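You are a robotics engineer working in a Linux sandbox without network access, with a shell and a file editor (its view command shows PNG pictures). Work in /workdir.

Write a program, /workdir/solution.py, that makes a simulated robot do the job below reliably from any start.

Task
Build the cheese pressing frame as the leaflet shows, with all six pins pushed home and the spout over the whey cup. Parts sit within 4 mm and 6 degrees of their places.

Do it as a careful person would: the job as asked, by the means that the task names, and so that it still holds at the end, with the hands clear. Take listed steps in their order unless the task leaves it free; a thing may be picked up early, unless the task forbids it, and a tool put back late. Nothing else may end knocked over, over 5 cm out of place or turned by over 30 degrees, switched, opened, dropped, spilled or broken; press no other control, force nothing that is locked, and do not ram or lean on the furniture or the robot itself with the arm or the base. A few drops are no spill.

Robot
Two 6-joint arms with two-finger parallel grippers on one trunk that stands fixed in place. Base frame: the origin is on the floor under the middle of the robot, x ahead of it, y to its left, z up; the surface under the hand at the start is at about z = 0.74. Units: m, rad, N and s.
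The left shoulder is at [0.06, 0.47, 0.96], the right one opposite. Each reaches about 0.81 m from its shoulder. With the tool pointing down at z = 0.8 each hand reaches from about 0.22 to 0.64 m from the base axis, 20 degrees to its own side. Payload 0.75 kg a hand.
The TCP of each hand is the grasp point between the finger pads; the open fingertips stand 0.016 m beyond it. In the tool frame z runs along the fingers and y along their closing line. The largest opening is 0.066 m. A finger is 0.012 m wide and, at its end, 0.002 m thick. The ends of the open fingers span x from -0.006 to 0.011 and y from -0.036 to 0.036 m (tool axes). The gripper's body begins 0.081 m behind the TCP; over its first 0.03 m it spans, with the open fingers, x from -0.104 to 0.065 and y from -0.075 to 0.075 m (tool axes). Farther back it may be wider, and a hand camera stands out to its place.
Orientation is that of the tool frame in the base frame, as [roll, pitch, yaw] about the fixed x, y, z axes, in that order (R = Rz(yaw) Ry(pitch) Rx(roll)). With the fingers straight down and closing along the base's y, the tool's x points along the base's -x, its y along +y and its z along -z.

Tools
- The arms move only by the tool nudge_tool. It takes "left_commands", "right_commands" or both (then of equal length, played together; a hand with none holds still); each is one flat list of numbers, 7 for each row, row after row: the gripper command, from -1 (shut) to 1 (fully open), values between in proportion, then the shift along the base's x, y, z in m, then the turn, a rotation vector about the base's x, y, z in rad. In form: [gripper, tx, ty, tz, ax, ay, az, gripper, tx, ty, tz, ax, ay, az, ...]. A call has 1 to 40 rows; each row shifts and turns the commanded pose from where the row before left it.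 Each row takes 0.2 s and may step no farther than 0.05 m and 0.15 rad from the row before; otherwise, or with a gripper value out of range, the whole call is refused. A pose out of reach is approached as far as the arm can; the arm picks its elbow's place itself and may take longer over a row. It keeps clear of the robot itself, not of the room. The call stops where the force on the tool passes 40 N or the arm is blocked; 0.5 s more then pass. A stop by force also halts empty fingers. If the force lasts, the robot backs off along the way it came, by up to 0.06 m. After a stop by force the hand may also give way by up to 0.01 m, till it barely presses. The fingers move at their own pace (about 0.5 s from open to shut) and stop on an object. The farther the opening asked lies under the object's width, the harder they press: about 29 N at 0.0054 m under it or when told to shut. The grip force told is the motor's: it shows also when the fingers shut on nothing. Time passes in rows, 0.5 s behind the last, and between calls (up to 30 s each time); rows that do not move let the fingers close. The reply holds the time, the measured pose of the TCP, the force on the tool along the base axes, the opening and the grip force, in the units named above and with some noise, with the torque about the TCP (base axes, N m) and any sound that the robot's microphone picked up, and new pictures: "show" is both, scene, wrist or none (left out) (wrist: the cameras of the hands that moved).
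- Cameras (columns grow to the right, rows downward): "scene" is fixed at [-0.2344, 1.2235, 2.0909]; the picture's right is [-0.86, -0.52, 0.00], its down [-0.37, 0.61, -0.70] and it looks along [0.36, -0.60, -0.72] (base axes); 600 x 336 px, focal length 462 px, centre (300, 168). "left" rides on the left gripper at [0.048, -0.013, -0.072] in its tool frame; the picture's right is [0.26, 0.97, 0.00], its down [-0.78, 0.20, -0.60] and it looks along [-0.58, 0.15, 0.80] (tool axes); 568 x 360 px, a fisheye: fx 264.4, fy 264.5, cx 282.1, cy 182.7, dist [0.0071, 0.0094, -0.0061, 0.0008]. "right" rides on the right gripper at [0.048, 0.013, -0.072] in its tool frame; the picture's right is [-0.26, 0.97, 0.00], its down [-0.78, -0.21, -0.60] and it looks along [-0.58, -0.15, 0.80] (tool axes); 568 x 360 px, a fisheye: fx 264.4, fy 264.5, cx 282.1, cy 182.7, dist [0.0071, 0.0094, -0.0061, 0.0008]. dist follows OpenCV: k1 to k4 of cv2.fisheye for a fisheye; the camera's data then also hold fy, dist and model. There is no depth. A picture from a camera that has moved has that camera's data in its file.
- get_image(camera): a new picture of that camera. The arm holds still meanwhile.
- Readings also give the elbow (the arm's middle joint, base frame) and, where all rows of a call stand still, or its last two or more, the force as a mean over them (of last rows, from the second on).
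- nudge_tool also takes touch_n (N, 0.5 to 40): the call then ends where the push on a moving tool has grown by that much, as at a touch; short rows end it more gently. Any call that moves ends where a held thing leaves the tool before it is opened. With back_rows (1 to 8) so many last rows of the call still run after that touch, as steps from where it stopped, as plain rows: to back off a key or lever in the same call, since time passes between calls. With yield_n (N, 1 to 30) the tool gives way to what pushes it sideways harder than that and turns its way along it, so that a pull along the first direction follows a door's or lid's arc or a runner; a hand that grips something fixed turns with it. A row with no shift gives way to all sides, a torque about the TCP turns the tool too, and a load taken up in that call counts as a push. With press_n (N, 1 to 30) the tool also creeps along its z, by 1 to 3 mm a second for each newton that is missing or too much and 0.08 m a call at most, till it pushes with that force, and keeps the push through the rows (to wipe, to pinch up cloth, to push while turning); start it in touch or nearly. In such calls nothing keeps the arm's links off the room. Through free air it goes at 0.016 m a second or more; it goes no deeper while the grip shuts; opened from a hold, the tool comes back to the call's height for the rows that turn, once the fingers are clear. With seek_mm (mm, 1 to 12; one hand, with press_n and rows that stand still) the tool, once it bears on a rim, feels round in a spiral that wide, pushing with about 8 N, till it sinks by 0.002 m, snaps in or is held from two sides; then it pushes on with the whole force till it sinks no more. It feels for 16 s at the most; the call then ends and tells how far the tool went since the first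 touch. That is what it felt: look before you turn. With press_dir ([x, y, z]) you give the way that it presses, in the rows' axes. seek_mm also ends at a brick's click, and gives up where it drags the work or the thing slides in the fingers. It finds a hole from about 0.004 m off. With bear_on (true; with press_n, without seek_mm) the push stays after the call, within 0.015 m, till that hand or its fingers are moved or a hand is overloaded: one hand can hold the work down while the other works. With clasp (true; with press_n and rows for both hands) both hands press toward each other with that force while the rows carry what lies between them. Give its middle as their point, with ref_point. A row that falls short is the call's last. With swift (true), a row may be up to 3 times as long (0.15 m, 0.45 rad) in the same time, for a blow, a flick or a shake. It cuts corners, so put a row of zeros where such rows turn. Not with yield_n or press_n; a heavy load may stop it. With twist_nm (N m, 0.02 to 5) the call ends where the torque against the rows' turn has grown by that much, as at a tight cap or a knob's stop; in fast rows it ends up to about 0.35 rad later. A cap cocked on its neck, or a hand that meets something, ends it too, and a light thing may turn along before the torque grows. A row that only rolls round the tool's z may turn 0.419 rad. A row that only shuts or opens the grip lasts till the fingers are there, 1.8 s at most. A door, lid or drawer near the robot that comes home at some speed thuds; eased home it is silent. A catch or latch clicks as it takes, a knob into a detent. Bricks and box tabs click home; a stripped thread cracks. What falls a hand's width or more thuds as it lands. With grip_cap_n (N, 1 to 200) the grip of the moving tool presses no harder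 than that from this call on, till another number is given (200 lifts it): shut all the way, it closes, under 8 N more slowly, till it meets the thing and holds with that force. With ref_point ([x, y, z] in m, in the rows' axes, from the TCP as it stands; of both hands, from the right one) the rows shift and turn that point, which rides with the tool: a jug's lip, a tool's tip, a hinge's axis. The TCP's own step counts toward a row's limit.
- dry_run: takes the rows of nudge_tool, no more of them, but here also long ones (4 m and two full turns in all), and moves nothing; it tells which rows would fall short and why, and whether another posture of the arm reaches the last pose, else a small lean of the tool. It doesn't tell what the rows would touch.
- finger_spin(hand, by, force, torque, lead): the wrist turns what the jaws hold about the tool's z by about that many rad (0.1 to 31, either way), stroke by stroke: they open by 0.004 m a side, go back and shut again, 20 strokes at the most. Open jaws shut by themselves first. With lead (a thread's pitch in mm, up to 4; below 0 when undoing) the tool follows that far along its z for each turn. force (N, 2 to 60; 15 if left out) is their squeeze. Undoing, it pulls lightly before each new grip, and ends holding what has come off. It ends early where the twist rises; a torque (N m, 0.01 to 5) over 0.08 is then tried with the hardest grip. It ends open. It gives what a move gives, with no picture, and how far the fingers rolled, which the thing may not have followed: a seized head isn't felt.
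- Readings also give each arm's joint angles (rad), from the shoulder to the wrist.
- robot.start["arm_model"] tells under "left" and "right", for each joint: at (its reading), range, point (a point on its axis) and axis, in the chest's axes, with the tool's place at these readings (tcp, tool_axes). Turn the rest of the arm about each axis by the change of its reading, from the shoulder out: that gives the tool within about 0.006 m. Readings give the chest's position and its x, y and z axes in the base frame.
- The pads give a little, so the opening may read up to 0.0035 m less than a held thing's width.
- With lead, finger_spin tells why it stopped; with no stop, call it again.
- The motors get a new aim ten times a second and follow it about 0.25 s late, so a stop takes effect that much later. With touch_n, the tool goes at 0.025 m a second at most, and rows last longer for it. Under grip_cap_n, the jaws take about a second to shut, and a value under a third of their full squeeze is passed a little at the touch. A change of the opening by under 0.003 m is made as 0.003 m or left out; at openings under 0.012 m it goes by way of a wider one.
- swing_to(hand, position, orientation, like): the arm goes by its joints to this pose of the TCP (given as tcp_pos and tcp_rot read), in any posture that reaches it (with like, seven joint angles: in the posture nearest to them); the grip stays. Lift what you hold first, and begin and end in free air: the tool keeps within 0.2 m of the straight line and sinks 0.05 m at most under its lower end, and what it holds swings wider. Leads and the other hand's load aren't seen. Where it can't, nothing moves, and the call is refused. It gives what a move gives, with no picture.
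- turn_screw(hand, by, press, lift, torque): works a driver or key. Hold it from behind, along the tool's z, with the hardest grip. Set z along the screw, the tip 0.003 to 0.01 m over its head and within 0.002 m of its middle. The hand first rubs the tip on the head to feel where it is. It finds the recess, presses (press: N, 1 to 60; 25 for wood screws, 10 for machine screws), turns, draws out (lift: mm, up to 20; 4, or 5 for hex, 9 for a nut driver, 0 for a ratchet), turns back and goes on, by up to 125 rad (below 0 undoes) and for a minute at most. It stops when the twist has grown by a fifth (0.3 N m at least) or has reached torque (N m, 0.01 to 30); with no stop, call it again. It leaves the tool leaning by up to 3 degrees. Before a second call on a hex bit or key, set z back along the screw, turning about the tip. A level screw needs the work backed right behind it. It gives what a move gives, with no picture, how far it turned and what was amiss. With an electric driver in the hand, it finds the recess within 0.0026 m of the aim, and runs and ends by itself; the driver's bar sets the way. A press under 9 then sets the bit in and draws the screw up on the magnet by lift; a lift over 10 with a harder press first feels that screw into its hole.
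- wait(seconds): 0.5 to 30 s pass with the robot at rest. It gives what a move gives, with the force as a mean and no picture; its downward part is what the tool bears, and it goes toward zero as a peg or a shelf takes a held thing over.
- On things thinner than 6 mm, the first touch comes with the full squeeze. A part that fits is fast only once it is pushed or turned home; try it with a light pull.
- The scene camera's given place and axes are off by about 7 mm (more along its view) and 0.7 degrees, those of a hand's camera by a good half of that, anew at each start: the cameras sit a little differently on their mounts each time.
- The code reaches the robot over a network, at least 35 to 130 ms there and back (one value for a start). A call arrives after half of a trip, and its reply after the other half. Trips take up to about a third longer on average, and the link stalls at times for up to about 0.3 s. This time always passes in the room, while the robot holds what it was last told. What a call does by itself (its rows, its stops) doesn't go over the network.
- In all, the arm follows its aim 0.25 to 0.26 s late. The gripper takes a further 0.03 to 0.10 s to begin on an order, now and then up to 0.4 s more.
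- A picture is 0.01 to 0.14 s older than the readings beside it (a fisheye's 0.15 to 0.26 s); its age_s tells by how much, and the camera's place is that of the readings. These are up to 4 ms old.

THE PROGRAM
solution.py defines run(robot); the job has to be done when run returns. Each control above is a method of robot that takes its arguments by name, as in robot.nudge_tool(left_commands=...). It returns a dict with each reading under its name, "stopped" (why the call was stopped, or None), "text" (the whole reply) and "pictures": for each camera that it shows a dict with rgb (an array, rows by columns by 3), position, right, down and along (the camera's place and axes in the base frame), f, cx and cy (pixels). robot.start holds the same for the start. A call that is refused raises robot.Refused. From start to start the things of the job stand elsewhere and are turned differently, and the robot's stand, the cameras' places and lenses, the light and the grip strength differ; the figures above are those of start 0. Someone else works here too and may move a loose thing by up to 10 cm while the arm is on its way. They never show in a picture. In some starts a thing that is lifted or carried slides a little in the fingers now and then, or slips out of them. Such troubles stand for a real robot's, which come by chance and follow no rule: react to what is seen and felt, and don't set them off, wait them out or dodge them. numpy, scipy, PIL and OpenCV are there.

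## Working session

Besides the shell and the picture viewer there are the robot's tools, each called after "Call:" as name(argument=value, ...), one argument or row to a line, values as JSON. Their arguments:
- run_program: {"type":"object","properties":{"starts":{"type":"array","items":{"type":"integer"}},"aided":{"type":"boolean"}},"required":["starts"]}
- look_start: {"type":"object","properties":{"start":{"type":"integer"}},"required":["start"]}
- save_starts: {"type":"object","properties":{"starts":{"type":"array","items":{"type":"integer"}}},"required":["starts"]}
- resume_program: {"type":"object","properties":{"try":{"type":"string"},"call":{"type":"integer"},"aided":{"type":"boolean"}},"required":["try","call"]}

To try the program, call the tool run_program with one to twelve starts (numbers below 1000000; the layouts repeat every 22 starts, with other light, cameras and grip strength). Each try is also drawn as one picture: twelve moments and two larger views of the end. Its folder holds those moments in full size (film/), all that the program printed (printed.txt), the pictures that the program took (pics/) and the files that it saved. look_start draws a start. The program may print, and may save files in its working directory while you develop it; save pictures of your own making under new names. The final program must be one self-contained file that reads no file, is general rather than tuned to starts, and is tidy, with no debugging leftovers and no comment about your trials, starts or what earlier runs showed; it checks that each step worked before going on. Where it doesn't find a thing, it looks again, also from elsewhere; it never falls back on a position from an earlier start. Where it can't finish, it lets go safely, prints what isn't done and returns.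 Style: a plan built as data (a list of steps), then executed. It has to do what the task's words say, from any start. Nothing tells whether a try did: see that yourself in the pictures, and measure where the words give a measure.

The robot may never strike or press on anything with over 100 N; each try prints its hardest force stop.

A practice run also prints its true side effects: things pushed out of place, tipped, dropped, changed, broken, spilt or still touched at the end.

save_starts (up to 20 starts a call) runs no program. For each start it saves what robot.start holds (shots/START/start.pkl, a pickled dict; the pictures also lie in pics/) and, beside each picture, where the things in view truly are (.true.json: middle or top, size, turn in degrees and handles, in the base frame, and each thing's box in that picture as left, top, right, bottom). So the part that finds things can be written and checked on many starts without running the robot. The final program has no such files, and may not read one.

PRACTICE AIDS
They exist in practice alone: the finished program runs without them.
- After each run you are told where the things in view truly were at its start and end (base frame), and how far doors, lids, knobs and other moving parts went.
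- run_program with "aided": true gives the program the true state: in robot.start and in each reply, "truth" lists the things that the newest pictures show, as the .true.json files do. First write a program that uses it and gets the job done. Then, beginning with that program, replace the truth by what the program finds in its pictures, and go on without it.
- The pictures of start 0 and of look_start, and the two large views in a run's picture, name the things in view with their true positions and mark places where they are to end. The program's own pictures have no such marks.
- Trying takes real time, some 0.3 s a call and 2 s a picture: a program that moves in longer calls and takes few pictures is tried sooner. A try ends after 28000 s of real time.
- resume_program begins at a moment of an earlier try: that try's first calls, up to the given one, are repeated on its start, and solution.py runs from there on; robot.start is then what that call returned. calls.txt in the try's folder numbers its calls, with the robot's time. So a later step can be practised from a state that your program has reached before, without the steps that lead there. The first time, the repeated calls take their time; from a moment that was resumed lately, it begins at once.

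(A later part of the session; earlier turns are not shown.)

```bash
cd /workdir && cat src/n_lookout.py src/p_workshop.py
```

```text
# ---------------------------------------------------------------- looking round

class Hopeless(Exception):
    """The job cannot be finished."""


class Lookout:
    """Takes pictures and keeps the belief up with them."""

    BASE_GUESSES = [(0.42, 0.1), (0.42, -0.03), (0.42, 0.22), (0.54, 0.1), (0.33, 0.1), (0.5, -0.15), (0.5, 0.3)]
    SWEEP = {"left": [(0.6, 0.17), (0.64, 0.42), (0.48, 0.56), (0.3, 0.52), (0.4, 0.34), (0.27, 0.17)],
             "right": [(0.58, -0.1), (0.66, -0.33), (0.52, -0.48), (0.3, -0.46), (0.42, -0.27), (0.28, -0.13)]}

    def __init__(self, robot):
        self.robot, self.belief = robot, Belief(robot.start)
        self.hands = {side: Hand(robot, self.belief, side) for side in SIDES}

    def use(self, side):
        """This hand, with the other one out of its way unless that holds something."""
        if not self.belief.held(other_side(side)):
            self.hands[other_side(side)].park()
        return self.hands[side]

    def look(self, side, lax=False, slacks=None, doubted=None):
        """Takes a picture, and returns for each known thing whether it showed (None if it was out of sight).

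        A doubted thing has to compete anew with the missing ones for its place.
        """
        belief, limb = self.belief, self.belief.limbs[side]
        shot = Shot(belief, side, self.robot.get_image(camera=side)["pictures"][side])
        if limb.anchors < 3 and limb.gap > 0.9 * MAX_GAP:
            shot.calibrate()
        if limb.anchors < 2:
            bases = belief.of_kind("base")
            shot.discover(["base"], 0.5)
            limb.anchors += bool(shot.track(bases[0]) if bases else belief.of_kind("base"))
            if limb.anchors < 2:
                return {}
        limb.anchors += 1
        seen = shot.track_all(slacks or {})
        for thing, shown in seen.items():
            sure = thing.fitted or thing.holder or thing.kind == "base" or thing.kind in FIXED and thing.sightings > 2
            if shown is False and not sure and shot.well_placed(thing.pose, thing.shape):
                thing.lost = True
        shot.map_table()
        if doubted:
            doubted.lost = True
        shot.discover(KINDS, *((0.58, 0.7) if lax else ()))
        if doubted and doubted.lost:
            doubted.lost = belief.occupied(doubted.kind, doubted.pose)
        belief.lay_pins()
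        return seen

    def inspect(self, side, target, distance, within, tried=None, axis=EZ, **options):
        """Looks at a point, from a new direction if eyes that were tried are listed. Returns what look() does, if it can."""
        hand = self.use(side)
        for joints in viewpoints(self.belief, side, target, distance, within, tried or (), axis):
            try:
                hand.travel(joints)
            except Setback:
                continue
            if hand.opening < MAX_GAP and not self.belief.held(side):
                hand.jaws(MAX_GAP)
            if tried is not None:
                tried.append(self.belief.camera(side)[:3, 3])
            return self.look(side, **options)
        return {}

    def nearer(self, point):
        """The side whose arm is free and nearer to a point."""
        return min(SIDES, key=lambda side: np.linalg.norm(self.belief.limbs[side].chain.shoulder - point) + bool(self.belief.held(side)))

    def survey(self):
        """Ties each arm to the base plate, and sweeps the table with it."""
        belief = self.belief
        for side in SIDES:
            tried = []
            for guess in self.BASE_GUESSES:
                bases = belief.of_kind("base")
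                self.inspect(side, carry(bases[0].pose, [-0.02, 0, 0.02]) if bases else np.array([*guess, TABLE]), 0.36, 25, tried)
                if belief.limbs[side].anchors >= 2:
                    break
            else:
                raise Hopeless("the base plate is not to be seen")
            for place in self.SWEEP[side]:
                self.inspect(side, np.array([*place, TABLE]), 0.34, 22)
        for _ in range(2):
            belief.table.outline(belief.known())
            self.follow_hints()
            self.confirm()
            for kind in KINDS:
                self.find(kind)
        belief.table.outline(belief.known())
        for pin in belief.of_kind("pin"):
            self.gauge(pin)

    def gauge(self, pin):
        """Looks from both sides at a pin that leans on something, since its height is hard to tell from above."""
        if abs(pin.pose[2, 0]) > 0.07 or pin.pose[2, 3] > TABLE + 10 * MM:
            self.belief.loosen(pin, KINDS["pin"].doubt(4 * MM))
            for sign in (1, -1):
                self.inspect(self.nearer(pin.pose[:3, 3]), pin.pose[:3, 3], 0.17, 20, axis=unit(sign * pin.pose[:3, 1] + 1.2 * EZ))

    def study(self, shape, pose, tried=None, **options):
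        """Looks at a shape from above, with the nearer hand."""
        centre = carry(pose, shape.ball[0])
        return self.inspect(self.nearer(centre), centre, 0.2 + shape.ball[1], 25, tried, **options)

    def confirm(self):
        """Looks again at each thing that has seldom shown, and gives it up if it does not show now."""
        for thing in self.belief.things:
            if thing.sightings < 3 and not thing.lost:
                thing.lost = not self.study(thing.shape, thing.pose).get(thing)

    def follow_hints(self, lax=False):
        """Looks closer at what earlier pictures seemed to show of the missing things."""
        belief, tried = self.belief, []
        for _ in range(10):
            belief.hints = [hint for hint in belief.hints if belief.missing(hint.kind.name) and not belief.occupied(hint.kind.name, hint.pose)]
            if not belief.hints:
                return
            hint = max(belief.hints, key=lambda hint: hint.merit)
            belief.hints.remove(hint)
            self.study(hint.kind.shape, hint.pose, tried, lax=lax)

    def find(self, kind, everywhere=True):
        """Searches for the missing things of a kind: round where they were, among their look-alikes, and all over the table."""
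        belief, tried = self.belief, []
        places = [(thing.pose[:2, 3] + shift, None) for shift in ((0, 0), (0.07, 0), (-0.07, 0), (0, 0.08), (0, -0.08))
                  for thing in belief.things if thing.kind == kind and thing.lost]
        for _ in range(2 * everywhere):
            places += [(carry(thing.pose, thing.shape.ball[0])[:2], thing) for thing in belief.known() if self.may_be(thing, kind)]
            places += [(place + belief.rng.uniform(-0.06, 0.06, 2), None) for side in SIDES for place in self.SWEEP[side]]
        for count, (place, doubted) in enumerate(places):
            if not belief.missing(kind):
                break
            target, lax = np.array([*place, TABLE]), count > 13 and not doubted
            self.inspect(self.nearer(target), target, 0.3, 22, tried, lax=lax, doubted=doubted)
            self.follow_hints(lax)

    @staticmethod
    def may_be(thing, kind):
        """Whether a loose thing looks enough like another kind to have been taken for the wrong one."""
        return KINDS[thing.kind].colour == KINDS[kind].colour and not (thing.kind in (kind, *FIXED) or thing.fitted or thing.holder)


# ---------------------------------------------------------------- working through the plan

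class Workshop(Fitter):
    """Chooses the next move toward the plan's first open step, and sorts out what goes wrong on the way."""

    TRIES = 24

    def open_steps(self):
        return [step for step in PLAN if step.name not in self.parts]

    def loose(self):
        return [thing for thing in self.belief.things if not (thing.lost or thing.kind in FIXED or thing in self.parts.values())]

    def neighbours(self, bodies, within):
        """The loose things near some bodies, the nearest first."""
        gaps = {thing: min(body.shape.distance(carry(inverse(body.pose) @ thing.pose, part_skin(thing.kind))).min() for body in bodies)
                for thing in self.loose() if not thing.holder}
        return sorted((thing for thing in gaps if gaps[thing] < within), key=gaps.get)

    def berth_of(self, thing):
        """Where a loose thing is: in the open, or some way into a seat."""
        pose = self.belief.pose(thing)
        for step in self.open_steps():
            if step.kind == thing.kind and self.engaged(thing, step):
                return replace(self.seat(step), pose=pose, depth=step.mouths[0].depth * MM - self.height(thing, step))
        return Berth(pose)

    def fittings(self, planner, step):
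        """The holds that can fit a step's part."""
        return {side: served for side, served in planner.fittings(self.seat(way_in(step))).items() if side == "left" or not step.helped}

    def plan(self, step, without=(), ghosts=()):
        """The best move that brings a part nearer to the step's seat."""
        things = [thing for thing in self.loose() if thing.kind == step.kind and thing not in without]
        things = [thing for thing in things if thing.holder] or [thing for thing in things if self.engaged(thing, step)] or things
        planners = [Planner(self.belief, thing, without, ghosts, self.berth_of(thing)) for thing in things]
        if not planners:
            return NO_MOVE
        fittings = self.fittings(planners[0], step)
        move = min((planner.direct(fittings) for planner in planners), key=cost_of)
        if move.cost > RELAY_COST + 0.8 and not planners[0].berth.mates and any(fittings.values()):
            planner = min(planners, key=Planner.ease)
            move = min(move, planner.relay(fittings), key=cost_of)
            if move.pick is None:
                move = planner.pass_on(easiest(fittings).side)
        return move

    def clearing(self, thing, without=(), shunned=()):
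        """A move that takes a loose thing away from the frame and from some other bodies."""
        centres = [self.parts["base"].pose[:3, 3]] + [carry(body.pose, body.shape.ball[0]) for body in shunned]

        def dislike(places):
            return sum(4 * np.clip(1 - np.linalg.norm((places - centre)[:, :2], axis=1) / 0.24, 0, 1) for centre in centres)

        planner = Planner(self.belief, thing, without, berth=self.berth_of(thing))
        fittings = self.fittings(planner, next(step for step in self.open_steps() if step.kind == thing.kind))
        move = planner.relay(fittings, dislike) if any(fittings.values()) else NO_MOVE
        return move if move.pick else planner.relay(None, dislike)

    def unblocked(self, plan, bodies):
        """The move that a plan gives or, where that is poor, one that clears away a neighbour of these bodies first."""
        move = plan(())
        if move.cost < POOR or any(thing.holder for thing in self.loose()):
            return move
        near = self.neighbours(bodies, 0.07)[:5]
        for without in [(thing,) for thing in near] + [near] * (len(near) > 1):
            freed = plan(without).cost + len(without) - 1
            for blocker in without:
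                if freed + RELAY_COST < move.cost:
                    clearing = self.clearing(blocker, shunned=bodies)
                    move = min(move, replace(clearing, cost=clearing.cost + freed), key=cost_of)
        return move

    def rescue(self, step):
        """A move that saves a loose thing from being shut in by the step's part, if one would be."""
        ghost = Body(SHAPES[step.kind], self.seat(step).pose)
        for thing in self.neighbours([Body(ghost.shape, frame([*ghost.pose[:2, 3], TABLE], ghost.pose[:3, :3]))], 0.13):
            if thing.kind != step.kind:
                later = Planner(self.belief, thing, ghosts=[(side, ghost) for side in SIDES]).ease()
                if later > POOR - RELAY_COST and Planner(self.belief, thing).ease() < later - 1:
                    move = self.clearing(thing)
                    if move.pick:
                        return move
        return None

    def next_move(self, step):
        """The next move toward a step. Before the lever is held up, its hole is cleared and a pin laid ready for the left hand."""
        move, ghosts = None if any(map(self.belief.held, SIDES)) else self.rescue(step), []
        if move:
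            return move
        if step.helped and not self.parts["lever"].holder:
            for thing in self.loose():
                if thing.kind == step.kind and not thing.holder and self.engaged(thing, step):
                    return self.clearing(thing)
            ghosts = [("left", Body(SHAPES["steadying hand"], self.seat(LEVEL).pose))]
        bodies = [Body(thing.shape, thing.pose) for thing in self.loose() if thing.kind == step.kind and not thing.holder]
        return self.unblocked(lambda without: self.plan(step, without, ghosts), bodies + [Body(SHAPES[step.kind], self.seat(step).pose)])

    def advance(self, step):
        """Makes one move toward a step."""
        belief = self.belief
        carried = next((thing for thing in self.loose() if thing.holder), None)
        if not carried:
            for kind in sorted({thing.kind for thing in belief.things if thing.lost}):
                self.find(kind, False)
        if not any(map(belief.held, SIDES)) and all(thing.kind != step.kind for thing in self.loose()):
            self.find(step.kind)
        move = self.next_move(step) if not carried or carried.kind == step.kind else NO_MOVE
        if carried and not move.pick:
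            move = self.clearing(carried)
        lever = self.parts["lever"] if step.helped else None
        if not move.pick:
            if lever and lever.holder:
                self.lower(lever, TIPPED)
            raise Setback(f"there is no way to bring the {step.kind}")
        if lever and not lever.holder and not move.spot:
            return self.hold_up(lever)
        thing, lying = move.thing, not move.thing.holder
        if lying:
            self.take(thing, move.pick)
            if self.drag(thing):
                return None
        berth = self.berth_of(thing)
        if (move.spot or not self.engaged(thing, step)) and (lying or berth.mates):
            self.draw(thing, berth)
        if lying:
            self.watch(thing)
        if move.spot:
            return self.put(thing, move.spot)
        self.fit(thing, way_in(step))
        self.release(thing, step)
        if lever:
            self.test_pivot(lever, step)

    def test_pivot(self, lever, step):
        """Lets go of the lever, which stays level only if the pin has gone through it. If it has not, the step is open again."""
        try:
            self.lower(lever, LEVEL)
        except Setback:
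            del self.parts[step.name]
            if self.engaged(lever, TIPPED):
                self.parts["lever"] = lever
            raise

    def recover(self):
        """Takes stock of what the hands hold. What has shifted in the fingers will be set down and taken anew."""
        for side, hand in self.hands.items():
            thing = self.belief.held(side)
            if thing:
                thing.pose = thing.pose @ max(GRIPS[thing.kind][1], key=lambda turned: np.trace((thing.pose @ turned @ thing.grip.tool)[:3, :3]))
                hand.jaws(0.0)
                if hand.limb.gap < 1 * MM:
                    self.belief.detach(thing, spread(0.05, 1.0))
                    thing.lost = True
                    self.parts = {name: part for name, part in self.parts.items() if part is not thing}
                elif not self.holding(thing):
                    thing.grip = replace(thing.grip, width=hand.limb.gap + 1 * MM, makeshift=True)

    def work(self):
        """Carries out the open steps in their order."""
        tries = collections.Counter()
        while self.open_steps():
            step = self.open_steps()[0]
            tries[step.name] += 1
            if tries[step.name] > self.TRIES:
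                raise Hopeless(f"the {step.name} could not be fitted")
            try:
                self.advance(step)
            except Setback as setback:
                print(f"{step.name}: {setback}")
                self.recover()

    def recheck(self):
        """Goes over the pins twice more, since later work may shake one out. Only the lever's pivot cannot be fitted anew under load."""
        for pokes in ((1.5, 5), (1.8, 7), (2.8, 10)), ((2.4, 7), (3, 10)):
            for step in [step for step in PLAN[::-1] if step.kind == "pin"]:
                thing = self.parts[step.name]
                try:
                    self.finish(self.hands[self.nearer(thing.pose[:3, 3])], thing, step, 1 * MM, pokes)
                except Setback as setback:
                    print(f"{step.name}, when checked again: {setback}")
                    if self.flaw(thing, step) > 1 and not step.helped:
                        del self.parts[step.name]
            self.work()

    def prepare(self):
        self.survey()
        self.parts["base"] = self.belief.of_kind("base")[0]

    def withdraw(self):
        """Sets down what the hands still hold, and takes them clear of the work."""
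        for side, hand in self.hands.items():
            thing = self.belief.held(side)
            with contextlib.suppress(Setback):
                spot = thing in self.loose() and Planner(self.belief, thing).relay().spot
                if spot:
                    self.put(thing, spot)
            with contextlib.suppress(Setback):
                if self.belief.held(side):
                    hand.sink()
            with contextlib.suppress(Setback):
                if self.belief.held(side):
                    self.let_go(thing, np.zeros((6, 6)))
                hand.park()


def run(robot):
    shop = Workshop(robot)
    try:
        shop.prepare()
        shop.work()
        shop.recheck()
    except Hopeless as trouble:
        print(f"Stopped, since {trouble}. Not done: {', '.join(step.name for step in shop.open_steps())}.")
    shop.withdraw()
```

```bash
cd /workdir && cat src/k_planner.py src/i_grips.py
```

```text
# ---------------------------------------------------------------- choosing arms, grips, spots and viewpoints

@dataclass
class Berth:
    """Where a part is taken or left: its pose there, the way out, how far that runs in its mates, and the mates."""
    pose: np.ndarray
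    way: np.ndarray = field(default_factory=EZ.copy)
    depth: float = 0.0
    mates: tuple = ()


@dataclass
class Hold:
    """How an arm serves a berth: the grip, the symmetry that the part is turned by, and the opening of the jaws."""
    cost: float
    side: str
    grip: Grip
    symmetry: np.ndarray
    gap: float


@dataclass
class Move:
    """The next move of a part: the hold that picks it up, and the spot for it if it cannot go straight to its seat."""
    cost: float
    thing: Thing
    pick: Hold
    spot: Berth = None


BACK_OFF = 60 * MM      # the open hand comes and goes this far along its fingers
STAND_OFF = 25 * MM     # a part is brought this near to its mates by a free route
RELAY_COST = 1.6        # of setting a part down and taking it anew; an easy hold costs nothing
POOR = 4.5
NO_MOVE = Move(np.inf, None, None)
EYE = np.array([48, 0, -72]) * MM   # the camera, in the tool's frame
SPOUT = np.array([-76, 0, 28]) * MM
KNOB_END = np.array([-21.5, 0, -2]) * MM
SAG = frame([0, 0, -0.5 * MM], ry(-2.5 * DEG))      # of a pin in its hole, under the weight of its knob
FRONT = unit(np.array([-1, 0, 0.6]))


@functools.cache
def usable_grips(kind):
    """The grips in which the part stays clear of the palm. Those that hide its leading end or its spout from the camera cost more."""
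    palm, grips = hand_skin()[0][~hand_skin()[1].any(1)], []
    for grip in GRIPS[kind][0]:
        if SHAPES[kind].distance(carry(grip.tool, palm)).min() > 5 * MM:
            end = carry(inverse(grip.tool), {"pin": (0.04, 0, 0), "dish": SPOUT}.get(kind, (0, 0, 0)))
            hidden = end[0] > EYE[0] and kind not in ("lever", "guide bar") or kind == "dish" and abs(end[1]) < 0.05
            grips.append(replace(grip, cost=grip.cost + 0.5 * hidden))
    return grips


def stations(tools, berth):
    """Tool poses on the way of the open hand to the part, and on the way of the part out of the berth."""
    backs, outs = np.array([0, 0.2, 0.5, 1]) * BACK_OFF, np.linspace(0, berth.depth + STAND_OFF, 4)[1:]
    poses = np.repeat(tools[:, None], len(backs) + len(outs), 1)
    poses[:, :len(backs), :3, 3] -= backs[:, None] * tools[:, None, :3, 2]
    poses[:, len(backs):, :3, 3] += outs[:, None] * berth.way
    return poses, len(backs)


def strains(limb, tools):
    joints = limb.chain.solve(tools).reshape(tools.shape[:-2] + (6,))
    return limb.chain.strain(joints - limb.offsets), joints


def right_way_up(kind, pose):
    """The symmetries that leave a part, as it lies, with that side up for which its grips are made."""
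    ups = (pose @ GRIPS[kind][1])[:, 2, :3] @ (-EY if abs(pose[2, 2]) < 0.5 else EZ)
    return GRIPS[kind][1][ups > ups.max() - 0.02]


def opening_for(width, spare=8 * MM):
    return np.clip(width + spare, 13 * MM, MAX_GAP)


def holds(scene, kind, berth, grips, taking):
    """The best hold for each of these grips that can serve the berth."""
    if not grips:
        return {}
    symmetries = GRIPS[kind][1] if berth.mates else right_way_up(kind, berth.pose)
    in_part = np.array([grip.tool for grip in grips])
    which, turned = (grid.ravel() for grid in np.indices((len(grips), len(symmetries))))
    poses, opened = stations(berth.pose @ symmetries[turned] @ in_part[which], berth)
    strain, joints = strains(scene.limb, poses)
    cost = strain.max(1)
    if kind == "pin" and not berth.mates:
        cost += 2 * np.abs((berth.pose @ symmetries[turned])[:, 2, 1])
    keep = np.flatnonzero(cost < 2.5)
    if not len(keep):
        return {}
    if berth.mates:
        cost += 2 * strain[:, [0, -1]].max(1)
    which, turned, joints, cost = which[keep], turned[keep], joints[keep], cost[keep]
    widths = np.array([grips[k].width for k in which])
    sunk = 6 * MM if scene.belief.held(scene.side) and not (taking or berth.mates) else 0.8 * MM    # a part may be let go just above the table

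    def crowding(rows, gaps):
        table, rest = (room.reshape(rows.shape[:2]).min(1) for room in scene.room(rows.reshape(-1, 6), np.repeat(gaps, rows.shape[1])))
        return np.where((table > -sunk) & (rest > -1.2 * MM), 1.2 * np.clip(1 - rest / (8 * MM), 0, 2) ** 2, np.inf)

    cost = cost + crowding(joints[:, opened:], widths) / 2
    best = {}
    for spare, extra in ((20 * MM, 0.0), (11 * MM, 0.3), (6 * MM, 0.9)) if taking else ((8 * MM, 0.0),):
        gaps = opening_for(widths, spare)
        total = cost + crowding(joints[:, :opened], gaps) + extra
        for k in np.flatnonzero(np.isfinite(total)):
            grip = grips[which[k]]
            if grip not in best or total[k] < best[grip].cost:
                best[grip] = Hold(total[k], scene.side, grip, symmetries[turned[k]], gaps[k])
    return best


def free_spots(belief, thing, count):
    """Random poses in which the part would lie on the bare table clear of all others, and the room round each."""
    table, kind = belief.table, KINDS[thing.kind]
    free = table.top.copy()
    for body in table.fixtures + [Body(other.shape, other.pose) for other in belief.things
                                  if other is not thing and not other.lost and not other.holder]:
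        rows, columns = table.cells(carry(body.pose, body.shape.skeleton))
        cv2.fillConvexPoly(free, cv2.convexHull(np.column_stack([columns, rows]).astype(np.int32)), 0)
    room = cv2.distanceTransform(free, cv2.DIST_L2, 5) * table.CELL
    cells = table.grid[(room > 20 * MM) & (table.grid[..., 0] < 0.7)]
    poses = np.tile(np.eye(4), (count, 1, 1))
    poses[:, :3, :3], poses[:, :3, 3] = rz(belief.rng.uniform(-np.pi, np.pi, count)), cells[belief.rng.integers(len(cells), size=count)]
    poses = poses @ kind.resting
    room = room[table.cells(part_skin(kind.name)[:60] @ poses[:, :3, :3].transpose(0, 2, 1) + poses[:, None, :3, 3])].min(1)
    return poses[room > 11 * MM], room[room > 11 * MM]


def reach_costs(belief, kind, poses, others):
    """For each pose on the table a lower bound on the cost of serving it, with the holds at the move's other end."""
    best = np.full(len(poses), np.inf)
    for side, other in others.items():
        grips = sorted(other, key=lambda grip: grip.cost + other[grip].cost)[:40]
        if grips:
            limb = belief.limbs[side]
            near = np.flatnonzero(np.linalg.norm((poses[:, :3, 3] - limb.chain.shoulder)[:, :2], axis=1) < 0.72)
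            in_part = right_way_up(kind, poses[0])[::1 + (kind not in ("pin", "guide bar")), None] @ np.array([grip.tool for grip in grips])
            costs = strains(limb, poses[near, None, None] @ in_part)[0] + [grip.cost + other[grip].cost for grip in grips]
            best[near] = np.minimum(best[near], costs.min((1, 2), initial=np.inf))
    return best


def cost_of(move):
    return move.cost


def steadying_grips():
    """The grips that sit squarely on the lever and keep the hand to the right of the plunger."""
    return [grip for grip in usable_grips("lever") if abs(grip.tool[2, 1]) < 0.01 and carry(grip.tool, hand_skin()[0])[:, 1].max() < -5 * MM]


def easiest(served):
    """The best of the holds of both arms, or None."""
    return min((hold for side in served for hold in served[side].values()), key=lambda hold: hold.grip.cost + hold.cost, default=None)


def cheapest(first, second):
    """The cost of the best pair of holds with the same arm and grip, and the first of that pair."""
    pairs = [(grip.cost + hold.cost + second[side][grip].cost, hold)
             for side in first for grip, hold in first[side].items() if grip in second.get(side, ())]
    return min(pairs, key=lambda pair: pair[0], default=(np.inf, None))


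class Planner:
    """Works out moves for one part. Things may be thought away, and ghosts (pairs of a side and a body) there once it is fitted."""

    def __init__(self, belief, thing, without=(), ghosts=(), berth=None):
        self.belief, self.thing, self.kind, self.berth = belief, thing, thing.kind, berth or Berth(thing.pose)
        self.scenes = {side: Scene(belief, side, (thing, *without), True, [body for whose, body in ghosts if whose == side])
                       for side in SIDES if belief.held(side) in (None, thing)}
        self.now = Planner(belief, thing, without, (), berth) if ghosts else self

    def serve(self, berth, taking, among=None):
        return {side: holds(scene, self.kind, berth, list(among.get(side, ())) if among else usable_grips(self.kind), taking)
                for side, scene in self.scenes.items()}

    def picks(self):
        if self.thing.holder:
            grip = replace(self.thing.grip, tool=inverse(self.thing.pose), cost=0.0)
            return {self.thing.holder: {grip: Hold(0.0, self.thing.holder, grip, np.eye(4), grip.width)}}
        served = self.serve(self.berth, True)
        for miss in self.thing.misses:
            for grip, hold in served.get(miss.side, {}).items():
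                hold.cost += 0.3 * (grip.width == miss.grip.width) + 0.4 * (grip is miss.grip)
        return served

    def ease(self):
        """The cost of the easiest pick."""
        hold = easiest(self.picks)
        return hold.grip.cost + hold.cost if hold else np.inf

    def fittings(self, seat):
        """The holds that can bring the part into a seat. There are none while a loose thing lies in its way."""
        scene = next(iter(self.scenes.values()))
        swept = carry(seat.pose, part_skin(self.kind)) + np.linspace(0, seat.depth + STAND_OFF, 8)[:, None, None] * seat.way
        if scene.distances(swept, [body for thing, body in scene.things.items() if thing not in seat.mates]).min() < 1.5 * MM:
            return {}
        grips = {side: usable_grips(self.kind) + list(self.picks.get(side, ())) * bool(self.thing.holder) for side in SIDES}
        return self.serve(seat, False, {side: [grip for grip in grips[side] if not grip.makeshift] for side in SIDES})

    def direct(self, fittings):
        cost, pick = cheapest(self.picks, fittings)
        return Move(cost, self.thing, pick)

    def relay(self, fittings=None, dislike=lambda places: 0):
        """The best move to a spot on the table, from which the part can then be fitted (if fittings are given)."""
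        best = NO_MOVE
        for enough in (RELAY_COST + 1.5, POOR, POOR + 1):
            best = self.better_relay(best, fittings, dislike)
            if best.cost < enough:
                break
        return best

    def pass_on(self, side):
        """A move that at least brings the part well into the reach of an arm, or nearer to it."""
        def beyond(places):
            return np.maximum(np.linalg.norm((places - self.belief.limbs[side].chain.shoulder)[..., :2], axis=-1) - 0.63, 0)

        now = beyond(carry(self.belief.pose(self.thing) @ inverse(KINDS[self.kind].resting), np.zeros(3)))
        move = self.relay(None, lambda places: np.where(beyond(places) > max(now - 0.015, 0), np.inf, 25 * beyond(places)))
        return replace(move, cost=move.cost + 2 * RELAY_COST)

    def better_relay(self, best, fittings, dislike):
        """Draws a new set of spots, and tries the most promising ones."""
        poses, room = free_spots(self.belief, self.thing, 12000)
        within, picks = np.ones(len(poses), bool), self.now.picks
        for served in filter(None, (picks, fittings)):
            shoulders = np.reshape([self.belief.limbs[side].chain.shoulder[:2] for side in served if served[side]], (-1, 2))
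            within &= (np.linalg.norm(poses[:, None, :2, 3] - shoulders, axis=2) < 0.7).any(1)
        plain = RELAY_COST + 0.6 * np.clip(1 - room / (45 * MM), 0, 1) ** 2 + dislike(poses[:, :3, 3])
        within = np.flatnonzero(within & (plain < best.cost))[:900]
        if not len(within):
            return best
        poses, plain = poses[within], plain[within]
        bounds = plain + reach_costs(self.belief, self.kind, poses, picks)
        if fittings:
            bounds += reach_costs(self.belief, self.kind, poses, fittings)
        for tried, k in enumerate(np.argsort(bounds)[:40]):
            if bounds[k] + 0.03 * tried >= best.cost:
                break
            spot = Berth(poses[k])
            cost, pick = cheapest(picks, self.now.serve(spot, False, picks))
            if fittings and np.isfinite(cost):
                cost += cheapest(self.serve(spot, True, fittings), fittings)[0]
            if cost + plain[k] < best.cost:
                best = Move(cost + plain[k], self.thing, pick, spot)
        return best


def prod(belief, pin, end, seat, run):
    """The arm and tool pose with which the shut fingertips best meet the end of a pin, coming some way along its axis."""
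    tilt, swing, flip = (grid.ravel() * DEG for grid in np.meshgrid([15, 22, 30, 38, 46, 55], [-30, -15, 0, 15, 30], [0, 180]))
    tools = np.tile(np.eye(4), (len(tilt), 1, 1))
    tools[:, :3, :3] = rz(swing) @ ry(-tilt) @ DOWN @ rz(flip)
    corners = np.column_stack([np.where(flip, 8.1, -1.6), 0 * flip, 0 * flip + 16]) * MM
    tools[:, :3, 3] = end - np.einsum("nij,nj->ni", tools[:, :3, :3], corners)
    poses = np.array([[tool, shifted(tool, run * seat.way), backed(shifted(tool, 10 * MM * seat.way), 40 * MM)] for tool in tools])
    best = (np.inf, None, None)
    for side in SIDES:
        if not belief.held(side):
            strain, joints = strains(belief.limbs[side], poses)
            room = np.minimum(*Scene(belief, side, (pin,), True).room(joints.reshape(-1, 6), 0.0)).reshape(strain.shape).min(1)
            cost = (strain.max(1) + np.where(room > 0, 1.2 * np.clip(1 - room / (8 * MM), 0, 1) ** 2, np.inf) + np.abs(tilt - 30 * DEG)
                    + np.abs(swing) + 0.3 * np.linalg.norm(joints[:, 0] - belief.limbs[side].joints, axis=1))
            if cost.min() < best[0]:
                best = cost.min(), side, tools[cost.argmin()]
    return best[1:]


def viewpoints(belief, side, target, distance, within, tried, axis):
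    """Joint angles, best first, from which the camera sees a point clear of the fingers, from within some degrees of an axis."""
    limb, scene = belief.limbs[side], Scene(belief, side)
    sight = unit(limb.mount[:3, :3] @ [0, -0.36, 1])
    yaw, pitch, roll, far = (grid.ravel() for grid in np.meshgrid(
        np.arange(-180, 180, 15) * DEG, np.arange(-70, 51, 10) * DEG, np.array([-20, 0, 20]) * DEG, [0.85, 1, 1.2]))
    tools = np.tile(np.eye(4), (len(yaw), 1, 1))
    tools[:, :3, :3] = rz(yaw) @ ry(pitch) @ rx(roll) @ DOWN
    rays = tools[:, :3, :3] @ sight
    eyes = target - rays * distance * far[:, None]
    tools[:, :3, 3] = eyes - tools[:, :3, :3] @ limb.mount[:3, 3]
    strain, joints = strains(limb, tools)
    cost = (strain + 0.2 * np.linalg.norm(joints - limb.joints, axis=1) + 1.5 * np.abs(np.log(far)) + 0.5 * np.abs(roll)
            + 4 * np.maximum(np.arccos(np.clip(-rays @ axis, -1, 1)) - within * DEG, 0))
    for eye in tried:
        cost += 2 * np.exp(-np.linalg.norm(eyes - eye, axis=1) / (0.35 * distance))
    order = np.argsort(cost)[:200]
    order = order[np.isfinite(cost[order])]
    if not len(order):
        return []
    room = np.minimum(*scene.room(joints[order], MAX_GAP, scene.load()))
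    cost = np.where(room > 15 * MM, cost[order], np.inf)
    for body in list(scene.things.values()) + scene.fixtures + scene.other:
        into = inverse(body.pose)
        if body.shape.distance(carry(into, [target]))[0] > 12 * MM:
            cost += 2 * body.shape.hides(carry(into, target), carry(into, eyes[order]), 4 * MM)
    return [joints[order[k]] for k in np.argsort(cost)[:4] if np.isfinite(cost[k])]


# ---------------------------------------------------------------- grips

@dataclass(eq=False)
class Grip:
    """A way to hold a part. A makeshift one is only good for setting the part down elsewhere."""
    tool: np.ndarray        # the tool's pose in the part's frame
    pad: np.ndarray         # where the pads touch, in the tool's frame
    width: float
    cost: float
    makeshift: bool = False


def grips_at(point, closing, down, width, below, tilts, cost=0.0, skew=0, makeshift=False):
    """Grips on a point (mm) with the fingertips reaching so far below it, for tilts about the closing line.

    The tilts are given with their costs; a positive one leans the fingers toward closing x down.
    Each comes twice: with the camera on the leading side and on the trailing side.
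    """
    closing, down = np.array(closing, float), np.array(down, float)
    skewing = turn(np.cross(closing, down) * skew * DEG)
    for (tilt, extra), sign in itertools.product(tilts.items(), (1, -1)):
        z = skewing @ turn(closing * tilt * DEG) @ down
        y = skewing @ closing * sign
        sunk = below - (width / 2 + 8) * abs(np.sin(skew * DEG))
        pad = np.array([3.2, 0, 16 - (sunk - 5 * abs(np.sin(tilt * DEG))) / np.cos(tilt * DEG)]) * MM
        rotation = np.column_stack([np.cross(y, z), y, z])
        yield Grip(frame(np.array(point) * MM - rotation @ pad, rotation), pad, width * MM, cost + extra,
                   makeshift or skew != 0)


def either_way(tilts):
    return {sign * tilt: cost for tilt, cost in tilts.items() for sign in (1, -1)}


LEANS = {0: 0.0, 12: 0.0, 22: 0.05, 30: 0.15, 37: 0.35, 43: 0.7, 50: 1.3}
STRETCHES = {40: 1.2, 44: 1.3, 47: 1.4, 50: 1.5, 54: 1.7}


def stick_grips(heights, width):
    """For the posts and the plunger, which lie on their side and are fitted upright."""
    below, tilts = width / 2 - 2.5, either_way({0: 0.5, 12: 0.3, 22: 0.05, 30: 0.0, 37: 0.2, 43: 0.6})
    for height, cost in heights.items():
        yield from grips_at((0, 0, height), EX, EY, width, below, tilts, cost)
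    for skew in (-22, -14, 14, 22):
        yield from grips_at((0, 0, min(heights)), EX, EY, width, below, either_way({0: 0, 20: 0}), abs(skew) / 15, skew)


def beam_grips(places, width, height, makeshift=False):
    below = height / 2 - 2.2
    for y, cost in places.items():
        yield from grips_at((0, y, height / 2), EX, -EZ, width, below, either_way(LEANS), cost, makeshift=makeshift)
        for skew in (-24, -16, -9, 9, 16, 24):
            yield from grips_at((0, y, height / 2), EX, -EZ, width, below, either_way({0: 0, 22: 0}), cost + abs(skew) / 10, skew)


def lever_grips():
    """Only grips between the forks can fit the lever. Those on its round eye leave the hand free to lean toward its shoulder."""
    yield from beam_grips({38: 0.0, 30: 0.1, 46: 0.1}, 10.8, 20.6)
    yield from beam_grips({-28: 0.1, -50: 0.0, -75: 0.2, -105: 0.6}, 10.8, 20.6, True)
    for closing in rz(np.array([-40, -20, 20]) * DEG)[:, :, 0]:
        yield from grips_at((0, -150.2, 10.3), closing, -EZ, 32, 8.1, either_way({22: 0.1, 37: 0.35, 50: 0.8}), 1.2, makeshift=True)


def wall_grips(angles, radius, z, below):
    for outward in rz(angles * DEG)[:, :, 0]:
        yield from grips_at(radius * outward + z * EZ, outward, -EZ, 3.7, below, either_way(LEANS))


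def skewed_grips(angles, radius, z, below, skews):
    """Grips on the near wall of a vessel that stands too far off for any other."""
    for outward, skew in itertools.product(rz(angles * DEG)[:, :, 0], skews):
        yield from grips_at(radius * outward + z * EZ, outward, -EZ, 3.7, below, either_way({43: 0.7, 50: 1.0, 57: 1.4}), abs(skew) / 12, skew)


def round_grips(z, width, below, highest):
    """Grips across a round part. To stretch for a far one, the very fingertips take it higher up."""
    yield from grips_at((0, 0, z), EX, -EZ, width, below, LEANS)
    yield from grips_at((0, 0, highest), EX, -EZ, width, min(below, 7), STRETCHES)


def pin_grips():
    tilts = either_way({0: 0.5, 12: 0.4, 22: 0.15, 30: 0.0, 37: 0.2})
    yield from grips_at((-13, 0, 0), EY, -EZ, 15.8, 5.8, tilts)
    yield from grips_at((-13, 0, 0), EY, -EZ, 15.8, 3.8, tilts, 0.6)
    for tilt, cost in either_way({0: 0.4, 15: 0.5, 30: 0.8}).items():
        yield from grips_at((-10.8, 0, 5.8), EX, -EZ, 21.6, 2 + 4 * abs(np.sin(tilt * DEG)), {tilt: cost}, 1.2, makeshift=True)
        for x in (8, 18):
            yield from grips_at((x, 0, 0), EY, -EZ, 6, 3, {tilt: cost}, x / 20, makeshift=True)


def spins(axis, count):
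    return np.array([frame(rotation=rotation) for rotation in turns(axis, np.arange(count) * 2 * np.pi / count)])


# For each part its grips, and the turns that leave it the same.
GRIPS = {kind: (list(grips), symmetries) for kind, (grips, symmetries) in {
    "tall post": (stick_grips({85: 0.0, 102: 0.1}, 25.8), spins(2, 2)),
    "short post": (stick_grips({75: 0.0, 98: 0.2}, 25.8), spins(2, 2)),
    "plunger": (stick_grips({70: 0.3, 84: 0.0, 108: 0.2}, 19.0), spins(2, 2)),
    "guide bar": (beam_grips({0: 0.0, 22: 0.1, -22: 0.1, 45: 0.4, -45: 0.4}, 37.8, 17.6), spins(2, 2)),
    "lever": (lever_grips(), spins(2, 1)),
    "dish": ([*wall_grips(np.arange(-150, 151, 15), 48.2, 14.5, 5), *skewed_grips(np.arange(-150, 151, 30), 48.2, 12.5, 8, (-16, 16))],
             spins(2, 1)),
    "mould": ([*wall_grips(np.zeros(1), 36.2, 52.5, 7.5), *skewed_grips(np.zeros(1), 36.2, 52.5, 10.5, (-24, -12, 12, 24))], spins(2, 24)),
    "cup": (round_grips(20, 43.4, 10, 24), spins(2, 24)),
    "follower": (round_grips(20, 31.4, 9.5, 23), spins(2, 24)),
    "peg": ([*round_grips(48, 10.4, 12, 62), *grips_at((0, 0, 52), EX, EY, 10.4, 6, {-40: 1.3, -30: 1.4, -18: 1.6, 0: 2})], spins(2, 24)),
    "large weight": (round_grips(8, 54, 5.7, 10), spins(2, 24)),
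    "middling weight": (round_grips(8, 44, 5.7, 10), spins(2, 24)),
    "small weight": (round_grips(8, 34, 5.7, 10), spins(2, 24)),
    "pin": (pin_grips(), spins(0, 36)),
}.items()}
MAX_GAP = 66 * MM
```

```bash
cd /workdir && cat src/d_view.py src/m_plan.py
```

```text
# ---------------------------------------------------------------- pictures

class View:
    """A picture with its lens, the supposed pose of its camera, and the edges found in it."""

    BINS = 8

    def __init__(self, picture):
        self.rgb = np.asarray(picture["rgb"])[..., :3].astype(np.float32)
        self.height, self.width = self.rgb.shape[:2]
        self.focal = np.array([picture["f"], picture.get("fy", picture["f"])], float)
        self.centre = np.array([picture["cx"], picture["cy"]], float)
        self.dist = np.array(picture["dist"], float) if picture.get("model") == "fisheye" else None
        u, _, v = np.linalg.svd(np.array([picture["right"], picture["down"], picture["along"]], float).T)
        self.pose = frame(picture["position"], u @ v)
        self.smooth = cv2.GaussianBlur(self.rgb, (0, 0), 0.6)
        self.free = np.zeros((self.height, self.width), np.uint8)
        self.free[2:-2, 2:-2] = 1
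        if self.dist is not None:
            rows, columns = np.indices(self.free.shape)
            self.free[np.hypot(columns - self.centre[0], rows - self.centre[1]) > 0.48 * self.width] = 0
        self._chamfer = None

    def pixels(self, points):
        """Pixel positions of points given in the camera's frame."""
        points = np.asarray(points, float)
        if self.dist is None:
            return points[..., :2] / np.maximum(points[..., 2:], 1e-6) * self.focal + self.centre
        r = np.hypot(points[..., 0], points[..., 1]) + 1e-12
        angle = np.arctan2(r, points[..., 2])
        square, (a, b, c, d) = np.minimum(angle ** 2, 2.0), self.dist
        bent = angle * (1 + square * (a + square * (b + square * (c + square * d))))
        return points[..., :2] * (bent / r)[..., None] * self.focal + self.centre

    def project(self, points):
        return self.pixels(carry(inverse(self.pose), points))

    def rays(self, pixels):
        flat = (np.asarray(pixels, float) - self.centre) / self.focal
        r = np.linalg.norm(flat, axis=-1, keepdims=True) + 1e-12
        angle = np.arctan(r)
        if self.dist is not None:
            angle, (a, b, c, d) = r, self.dist
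            for _ in range(6):
                square = angle ** 2
                angle = r / (1 + square * (a + square * (b + square * (c + square * d))))
        return np.concatenate([flat / r * np.sin(angle), np.cos(angle)], -1) @ self.pose[:3, :3].T

    def on_level(self, pixels, z):
        rays = self.rays(pixels)
        return self.pose[:3, 3] + rays * ((z - self.pose[2, 3]) / np.minimum(rays[..., 2:], -1e-3))

    def lookup(self, image, pixels):
        index = np.rint(pixels).astype(int)
        return image[np.clip(index[..., 1], 0, self.height - 1), np.clip(index[..., 0], 0, self.width - 1)]

    def shows(self, pixels):
        return self.lookup(self.free, pixels) > 0

    def chamfer(self):
        """For each direction of an edge's normal, the distance of every pixel to such an edge."""
        if self._chamfer is None:
            soft = cv2.GaussianBlur(self.rgb, (0, 0), 1.0)
            gx, gy = cv2.Sobel(soft, -1, 1, 0) / 8, cv2.Sobel(soft, -1, 0, 1) / 8
            xx, yy, xy = (gx * gx).sum(2), (gy * gy).sum(2), (gx * gy).sum(2)
            angle = np.arctan2(2 * xy, xx - yy) / 2
            size = 16 * np.sqrt((xx + yy + np.hypot(xx - yy, 2 * xy)) / 2)
            edge = cv2.Canny((size * np.cos(angle)).astype(np.int16), (size * np.sin(angle)).astype(np.int16),
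                             16 * 3.0, 16 * 6.0, L2gradient=True) > 0
            maps = []
            for k in range(self.BINS):
                fits = np.abs(wrap(2 * (angle - k * np.pi / self.BINS))) < 2 * 22 * DEG
                maps.append(cv2.distanceTransform(1 - (edge & fits).astype(np.uint8), cv2.DIST_L2, 5))
            self._chamfer = np.array(maps)
        return self._chamfer

    def edge_offsets(self, pixels, normals, reach):
        """Along each normal, the offset of the likeliest edge within about the reach, and its strength."""
        steps = np.arange(-np.ceil(2 * reach + 2), np.ceil(2 * reach + 2) + 0.25, 0.5)
        tangents = normals[:, ::-1] * [1, -1]
        profile = 0
        for aside in (-1.2, 0, 1.2):
            at = ((pixels + aside * tangents)[:, None] + steps[:, None] * normals[:, None]).astype(np.float32)
            profile = profile + cv2.remap(self.smooth, at[..., 0], at[..., 1], cv2.INTER_CUBIC,
                                          borderMode=cv2.BORDER_REPLICATE) / 3
        slope = np.linalg.norm(profile[:, 2:] - profile[:, :-2], axis=2)
        left, middle, right = slope[:, :-2], slope[:, 1:-1], slope[:, 2:]
        offsets = steps[2:-2] + 0.25 * np.clip((right - left) / (2 * middle - left - right + 1e-6), -1, 1)
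        strength = np.where((middle >= left) & (middle > right), middle ** 2 / (middle ** 2 + 7.0 ** 2), 0)
        best = np.argmax(strength * np.sqrt(middle) * np.exp(-0.5 * (offsets / reach) ** 2), axis=1)
        index = np.arange(len(pixels))
        return offsets[index, best], strength[index, best]


@dataclass(eq=False)
class Body:
    """A shape at a pose in the base frame."""
    shape: Shape
    pose: np.ndarray


@dataclass
class Trace:
    """The visible edges of a body in a view."""
    points: np.ndarray      # in the body's frame
    pixels: np.ndarray
    normals: np.ndarray
    slopes: np.ndarray      # pixel motion for a motion of the point in the base frame
    weights: np.ndarray

    def motion(self, world, origin):
        """Pixel motion for a step (shift and turn about the origin) of the points."""
        return np.concatenate([self.slopes, np.cross((world - origin)[:, None], self.slopes)], axis=2)


def visible(view, body, screens=()):
    """Points, tangents and pixels of the body's edges that nothing hides from the camera."""
    eye = view.pose[:3, 3]
    own_eye = carry(inverse(body.pose), eye)
    points, tangents = body.shape.edges(own_eye)
    pixels = view.project(carry(body.pose, points))
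    keep = view.shows(pixels)
    keep[keep] = ~body.shape.hides(own_eye, points[keep])
    for screen in screens:
        if screen is not body and keep.any():
            to_screen = inverse(screen.pose)
            keep[keep] = ~screen.shape.hides(carry(to_screen, eye), carry(to_screen @ body.pose, points[keep]), 0.1 * MM)
    return points[keep], tangents[keep], pixels[keep]


def trace(view, body, screens=()):
    points, tangents, pixels = visible(view, body, screens)
    world = carry(body.pose, points)
    slopes = np.stack([view.project(world + 1e-5 * axis) - pixels for axis in np.eye(3)], axis=2) / 1e-5
    along = np.einsum("nij,nj->ni", slopes, tangents @ body.pose[:3, :3].T)
    normals = unit(along[:, ::-1] * [1, -1])
    weights = np.minimum(np.linalg.norm(along, axis=1) * body.shape.spacing * MM / 3, 1)
    if len(points) > 1:
        i, j = cKDTree(pixels).query_pairs(4.0, output_type="ndarray").T
        apart = np.abs(((pixels[i] - pixels[j]) * normals[i]).sum(1))
        crowded = (np.abs((normals[i] * normals[j]).sum(1)) > 0.95) & (apart > 0.5) & (apart < 2.5)
        weights[np.union1d(i[crowded], j[crowded])] *= 0.25
    return Trace(points, pixels, normals, slopes, weights)


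def search(view, edges, motion, cov, rng, tries=1500):
    """The step, drawn from a prior, that lays traced edges best onto those of the picture, and its score."""
    pick = rng.choice(len(edges.weights), min(220, len(edges.weights)), replace=False)
    pixels, motion, weights = edges.pixels[pick], motion[pick], edges.weights[pick] + 0.05
    bins = np.rint(np.arctan2(*edges.normals[pick].T[::-1]) / np.pi * View.BINS).astype(int) % View.BINS
    chamfer = view.chamfer()
    metric = np.einsum("nia,nib->ab", motion, motion) / len(pick)
    precision = np.linalg.inv(cov)
    width = max(np.sqrt(np.trace(metric @ cov)) / 3.5, 1.0)
    steps = rng.standard_normal((tries, len(cov))) @ np.linalg.cholesky(cov).T * 1.3
    steps[0] = 0
    while True:
        at = np.rint(pixels + np.einsum("nia,ha->hni", motion, steps, optimize=True)).astype(int)
        columns, rows = np.clip(at[..., 0], 0, view.width - 1), np.clip(at[..., 1], 0, view.height - 1)
        close = np.where(view.free[rows, columns] > 0, np.exp(-0.5 * (chamfer[bins, rows, columns] / width) ** 2), 0.3)
        scores = close @ weights / weights.sum() - 0.004 * ((steps @ precision) * steps).sum(1)
        order = np.argsort(-scores)
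        if width < 0.9:
            return steps[order[0]], scores[order[0]]
        best = steps[order[:tries // 40]]
        jitter = np.linalg.cholesky(np.linalg.inv(precision + 3 * metric / width ** 2))
        steps = np.vstack([best, best[rng.integers(len(best), size=tries // 2)]
                           + rng.standard_normal((tries // 2, len(cov))) @ jitter.T])
        width *= 0.72


def measure(view, edges, reach):
    """Offsets of the picture's edges from the traced ones, with weights that shut out stray matches."""
    offsets, strength = view.edge_offsets(edges.pixels, edges.normals, reach)
    return offsets, edges.weights * strength / (1 + (offsets / (0.6 * reach)) ** 2) ** 2


def agreement(view, edges, sections):
    """The share of the traced edges that the picture shows: over all, and in the worst section of the body."""
    offsets, strength = view.edge_offsets(edges.pixels, edges.normals, 1.0)
    shown = edges.weights * strength * np.exp(-0.5 * offsets ** 2)
    section = np.linalg.norm(edges.points[:, None] - sections, axis=2).argmin(1)
    share = shown.sum() / edges.weights.sum()
    return share, ((np.bincount(section, shown) + 1.5 * share) / (np.bincount(section, edges.weights) + 1.5)).min()


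@dataclass
class Fit:
    """How a body's edges fit a picture: the step to the best pose, and what the picture says about such steps."""
    step: np.ndarray
    information: np.ndarray
    pull: np.ndarray
    agreement: float
    weakest: float
    extent: float
    middle: np.ndarray      # of the edges in sight, in the body's frame


def in_the_way(view, body, bodies):
    """Those bodies that may stand between the camera and this one."""
    def cone(one):
        centre, radius = one.shape.ball
        ray = carry(one.pose, centre) - view.pose[:3, 3]
        length = np.linalg.norm(ray)
        return ray / length, np.arcsin(radius / length) if radius < length else np.pi, length - radius, length + radius

    ray, angle, _, far = cone(body)
    cones = [(other, *cone(other)) for other in bodies if other is not body]
    return [other for other, way, wide, near, _ in cones if near < far and np.arccos(np.clip(way @ ray, -1, 1)) < angle + wide]


def fit(view, body, prior, bodies, rng, doubt=None):
    """Fits a body whose pose has the given covariance. The search for it spans the doubt, if that is given."""
    screens = in_the_way(view, body, bodies)
    edges = trace(view, body, screens)
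    if edges.weights.sum() < 4:
        return None
    doubt = prior if doubt is None else doubt
    motion = edges.motion(carry(body.pose, edges.points), body.pose[:3, 3])
    blur = np.sqrt(np.einsum("nia,ab,nib->", motion, doubt, motion) / len(motion))
    step = search(view, edges, motion, doubt, rng, 3000 if blur > 15 else 1200)[0] if blur > 1.2 else np.zeros(6)
    precision = np.linalg.inv(prior)
    for reach in (2.5, 2.0, 1.5, 1.2, 1.2):
        pose = nudged(body.pose, step)
        edges = trace(view, Body(body.shape, pose), screens)
        if edges.weights.sum() < 4:
            return None
        offsets, weights = measure(view, edges, reach)
        slopes = np.einsum("ni,nia->na", edges.normals, edges.motion(carry(pose, edges.points), pose[:3, 3]))
        weighted = slopes.T * weights / 0.9 ** 2
        information, pull = weighted @ slopes, weighted @ (offsets + slopes @ step)
        step = np.linalg.solve(information + precision, pull)
    extent = edges.weights.sum()
    return Fit(step, information, pull, *agreement(view, edges, body.shape.sections), extent, edges.weights @ edges.points / extent)


# ---------------------------------------------------------------- the leaflet's steps

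@dataclass
class Mouth:
    """An opening of a mate and the point of the part that goes into it, each in its own frame, and how deep (all in mm)."""
    mate: str
    at: tuple
    tip: tuple
    depth: float


@dataclass
class Step:
    """Fits a kind of part, from then on known by its name, into one or two mouths (the outer one first).

    During a helped step the right hand holds the lever up.
    """
    name: str
    kind: str
    mouths: tuple
    way: tuple = (0, 0, 1)
    helped: bool = False


def seat_step(kind, *mouths):
    return Step(kind, kind, mouths)


def pin_step(name, *holes, helped=False):
    """Each hole is given by its part and its place on that part's near face."""
    return Step(name, "pin", tuple(Mouth(mate, at, (40, 0, 0), 40 - at[0] + holes[0][1][0]) for mate, at in holes), (-1, 0, 0), helped)


FOOT = (0, 0, 0)
PLAN = [
    seat_step("short post", Mouth("base", (0, -85, 56), FOOT, 36)),
    seat_step("tall post", Mouth("base", (0, 85, 56), FOOT, 36)),
    pin_step("right socket pin", ("base", (-16.5, -85, 42))),
    pin_step("left socket pin", ("base", (-16.5, 85, 42))),
    seat_step("cup", Mouth("base", (-96.7, 0, 9), FOOT, 6)),
    seat_step("dish", Mouth("base", (0, 0, 26), FOOT, 6)),
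    seat_step("mould", Mouth("dish", (0, 0, 8.2), FOOT, 4.2)),
    seat_step("follower", Mouth("mould", (0, 0, 59.9), FOOT, 18)),
    seat_step("guide bar", Mouth("tall post", (0, 0, 194.6), (0, 85, 0.2), 79.8), Mouth("short post", (0, 0, 154.8), (0, -85, 0.2), 40)),
    pin_step("right bar pin", ("short post", (-10.6, 0, 142.2))),
    pin_step("left bar pin", ("tall post", (-10.6, 0, 142.2))),
    seat_step("plunger", Mouth("guide bar", (0, 0, 17.6), FOOT, 56.3)),
    seat_step("lever", Mouth("plunger", (0, -9.7, 118.8), (0, -9.7, 0), 25.5), Mouth("tall post", (0, -10.6, 194.6), (0, 74.4, 0), 10.5)),
    pin_step("pivot pin", ("tall post", (-10.6, 0, 180.6)), helped=True),
    pin_step("plunger pin", ("plunger", (-9.7, 0, 104)), ("lever", (-5.4, 0, 10.8))),
    seat_step("peg", Mouth("lever", (0, -150.2, 20.6), FOOT, 15.2)),
    seat_step("large weight", Mouth("peg", (0, 0, 80.5), FOOT, 61.5)),
    seat_step("middling weight", Mouth("peg", (0, 0, 80.5), FOOT, 45.5)),
    seat_step("small weight", Mouth("peg", (0, 0, 80.5), FOOT, 29.5)),
]

# Without a pin the lever lies tipped. It comes in steeper still, one fork after the other, and is pressed down, turning in the jaws.
# For its pin it is raised till it bears on the tall post alone.
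TIPPED = next(step for step in PLAN if step.name == "lever")
STEEP = seat_step("lever", *(replace(mouth, depth=depth) for mouth, depth in zip(TIPPED.mouths, (37, 17.3))))
RAISED, LEVEL = (seat_step("lever", Mouth("plunger", (0, 0, 118.8), (0, 0, 10.8), depth), Mouth("tall post", (0, 0, 194.6), (0, 85, 10.8), 14))
                 for depth in (9.6, 14))


def way_in(step):
    return STEEP if step is TIPPED else step


def seat_of(step, poses, mates=(), height=0.0, anchor=None):
    """The berth of a step's part, given the poses of the parts before it by name.

    With a height it is that far out of its seat, and with an anchor exactly in line with that mouth.
    """
    rotation = poses[step.mouths[0].mate if len(step.mouths) == 1 else "base"][:3, :3]
    way, ends = np.array(step.way, float), []
    for mouth in step.mouths:
        inside = mouth.depth * MM - height
        ends.append(carry(poses[mouth.mate], np.array(mouth.at) * MM - way * max(inside, 0)) + rotation @ way * max(-inside, 0))
    ends, tips = np.array(ends), np.array([mouth.tip for mouth in step.mouths]) * MM
    if (tips != tips[0]).any():
        rotation = turn(np.cross(unit(rotation @ (tips[1] - tips[0])), unit(ends[1] - ends[0]))) @ rotation
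    origins = ends - tips @ rotation.T
    origin = origins[[anchor is None or mouth.tip == anchor.tip for mouth in step.mouths]].mean(0)
    return Berth(frame(origin, rotation), rotation @ way, step.mouths[0].depth * MM, mates)
```

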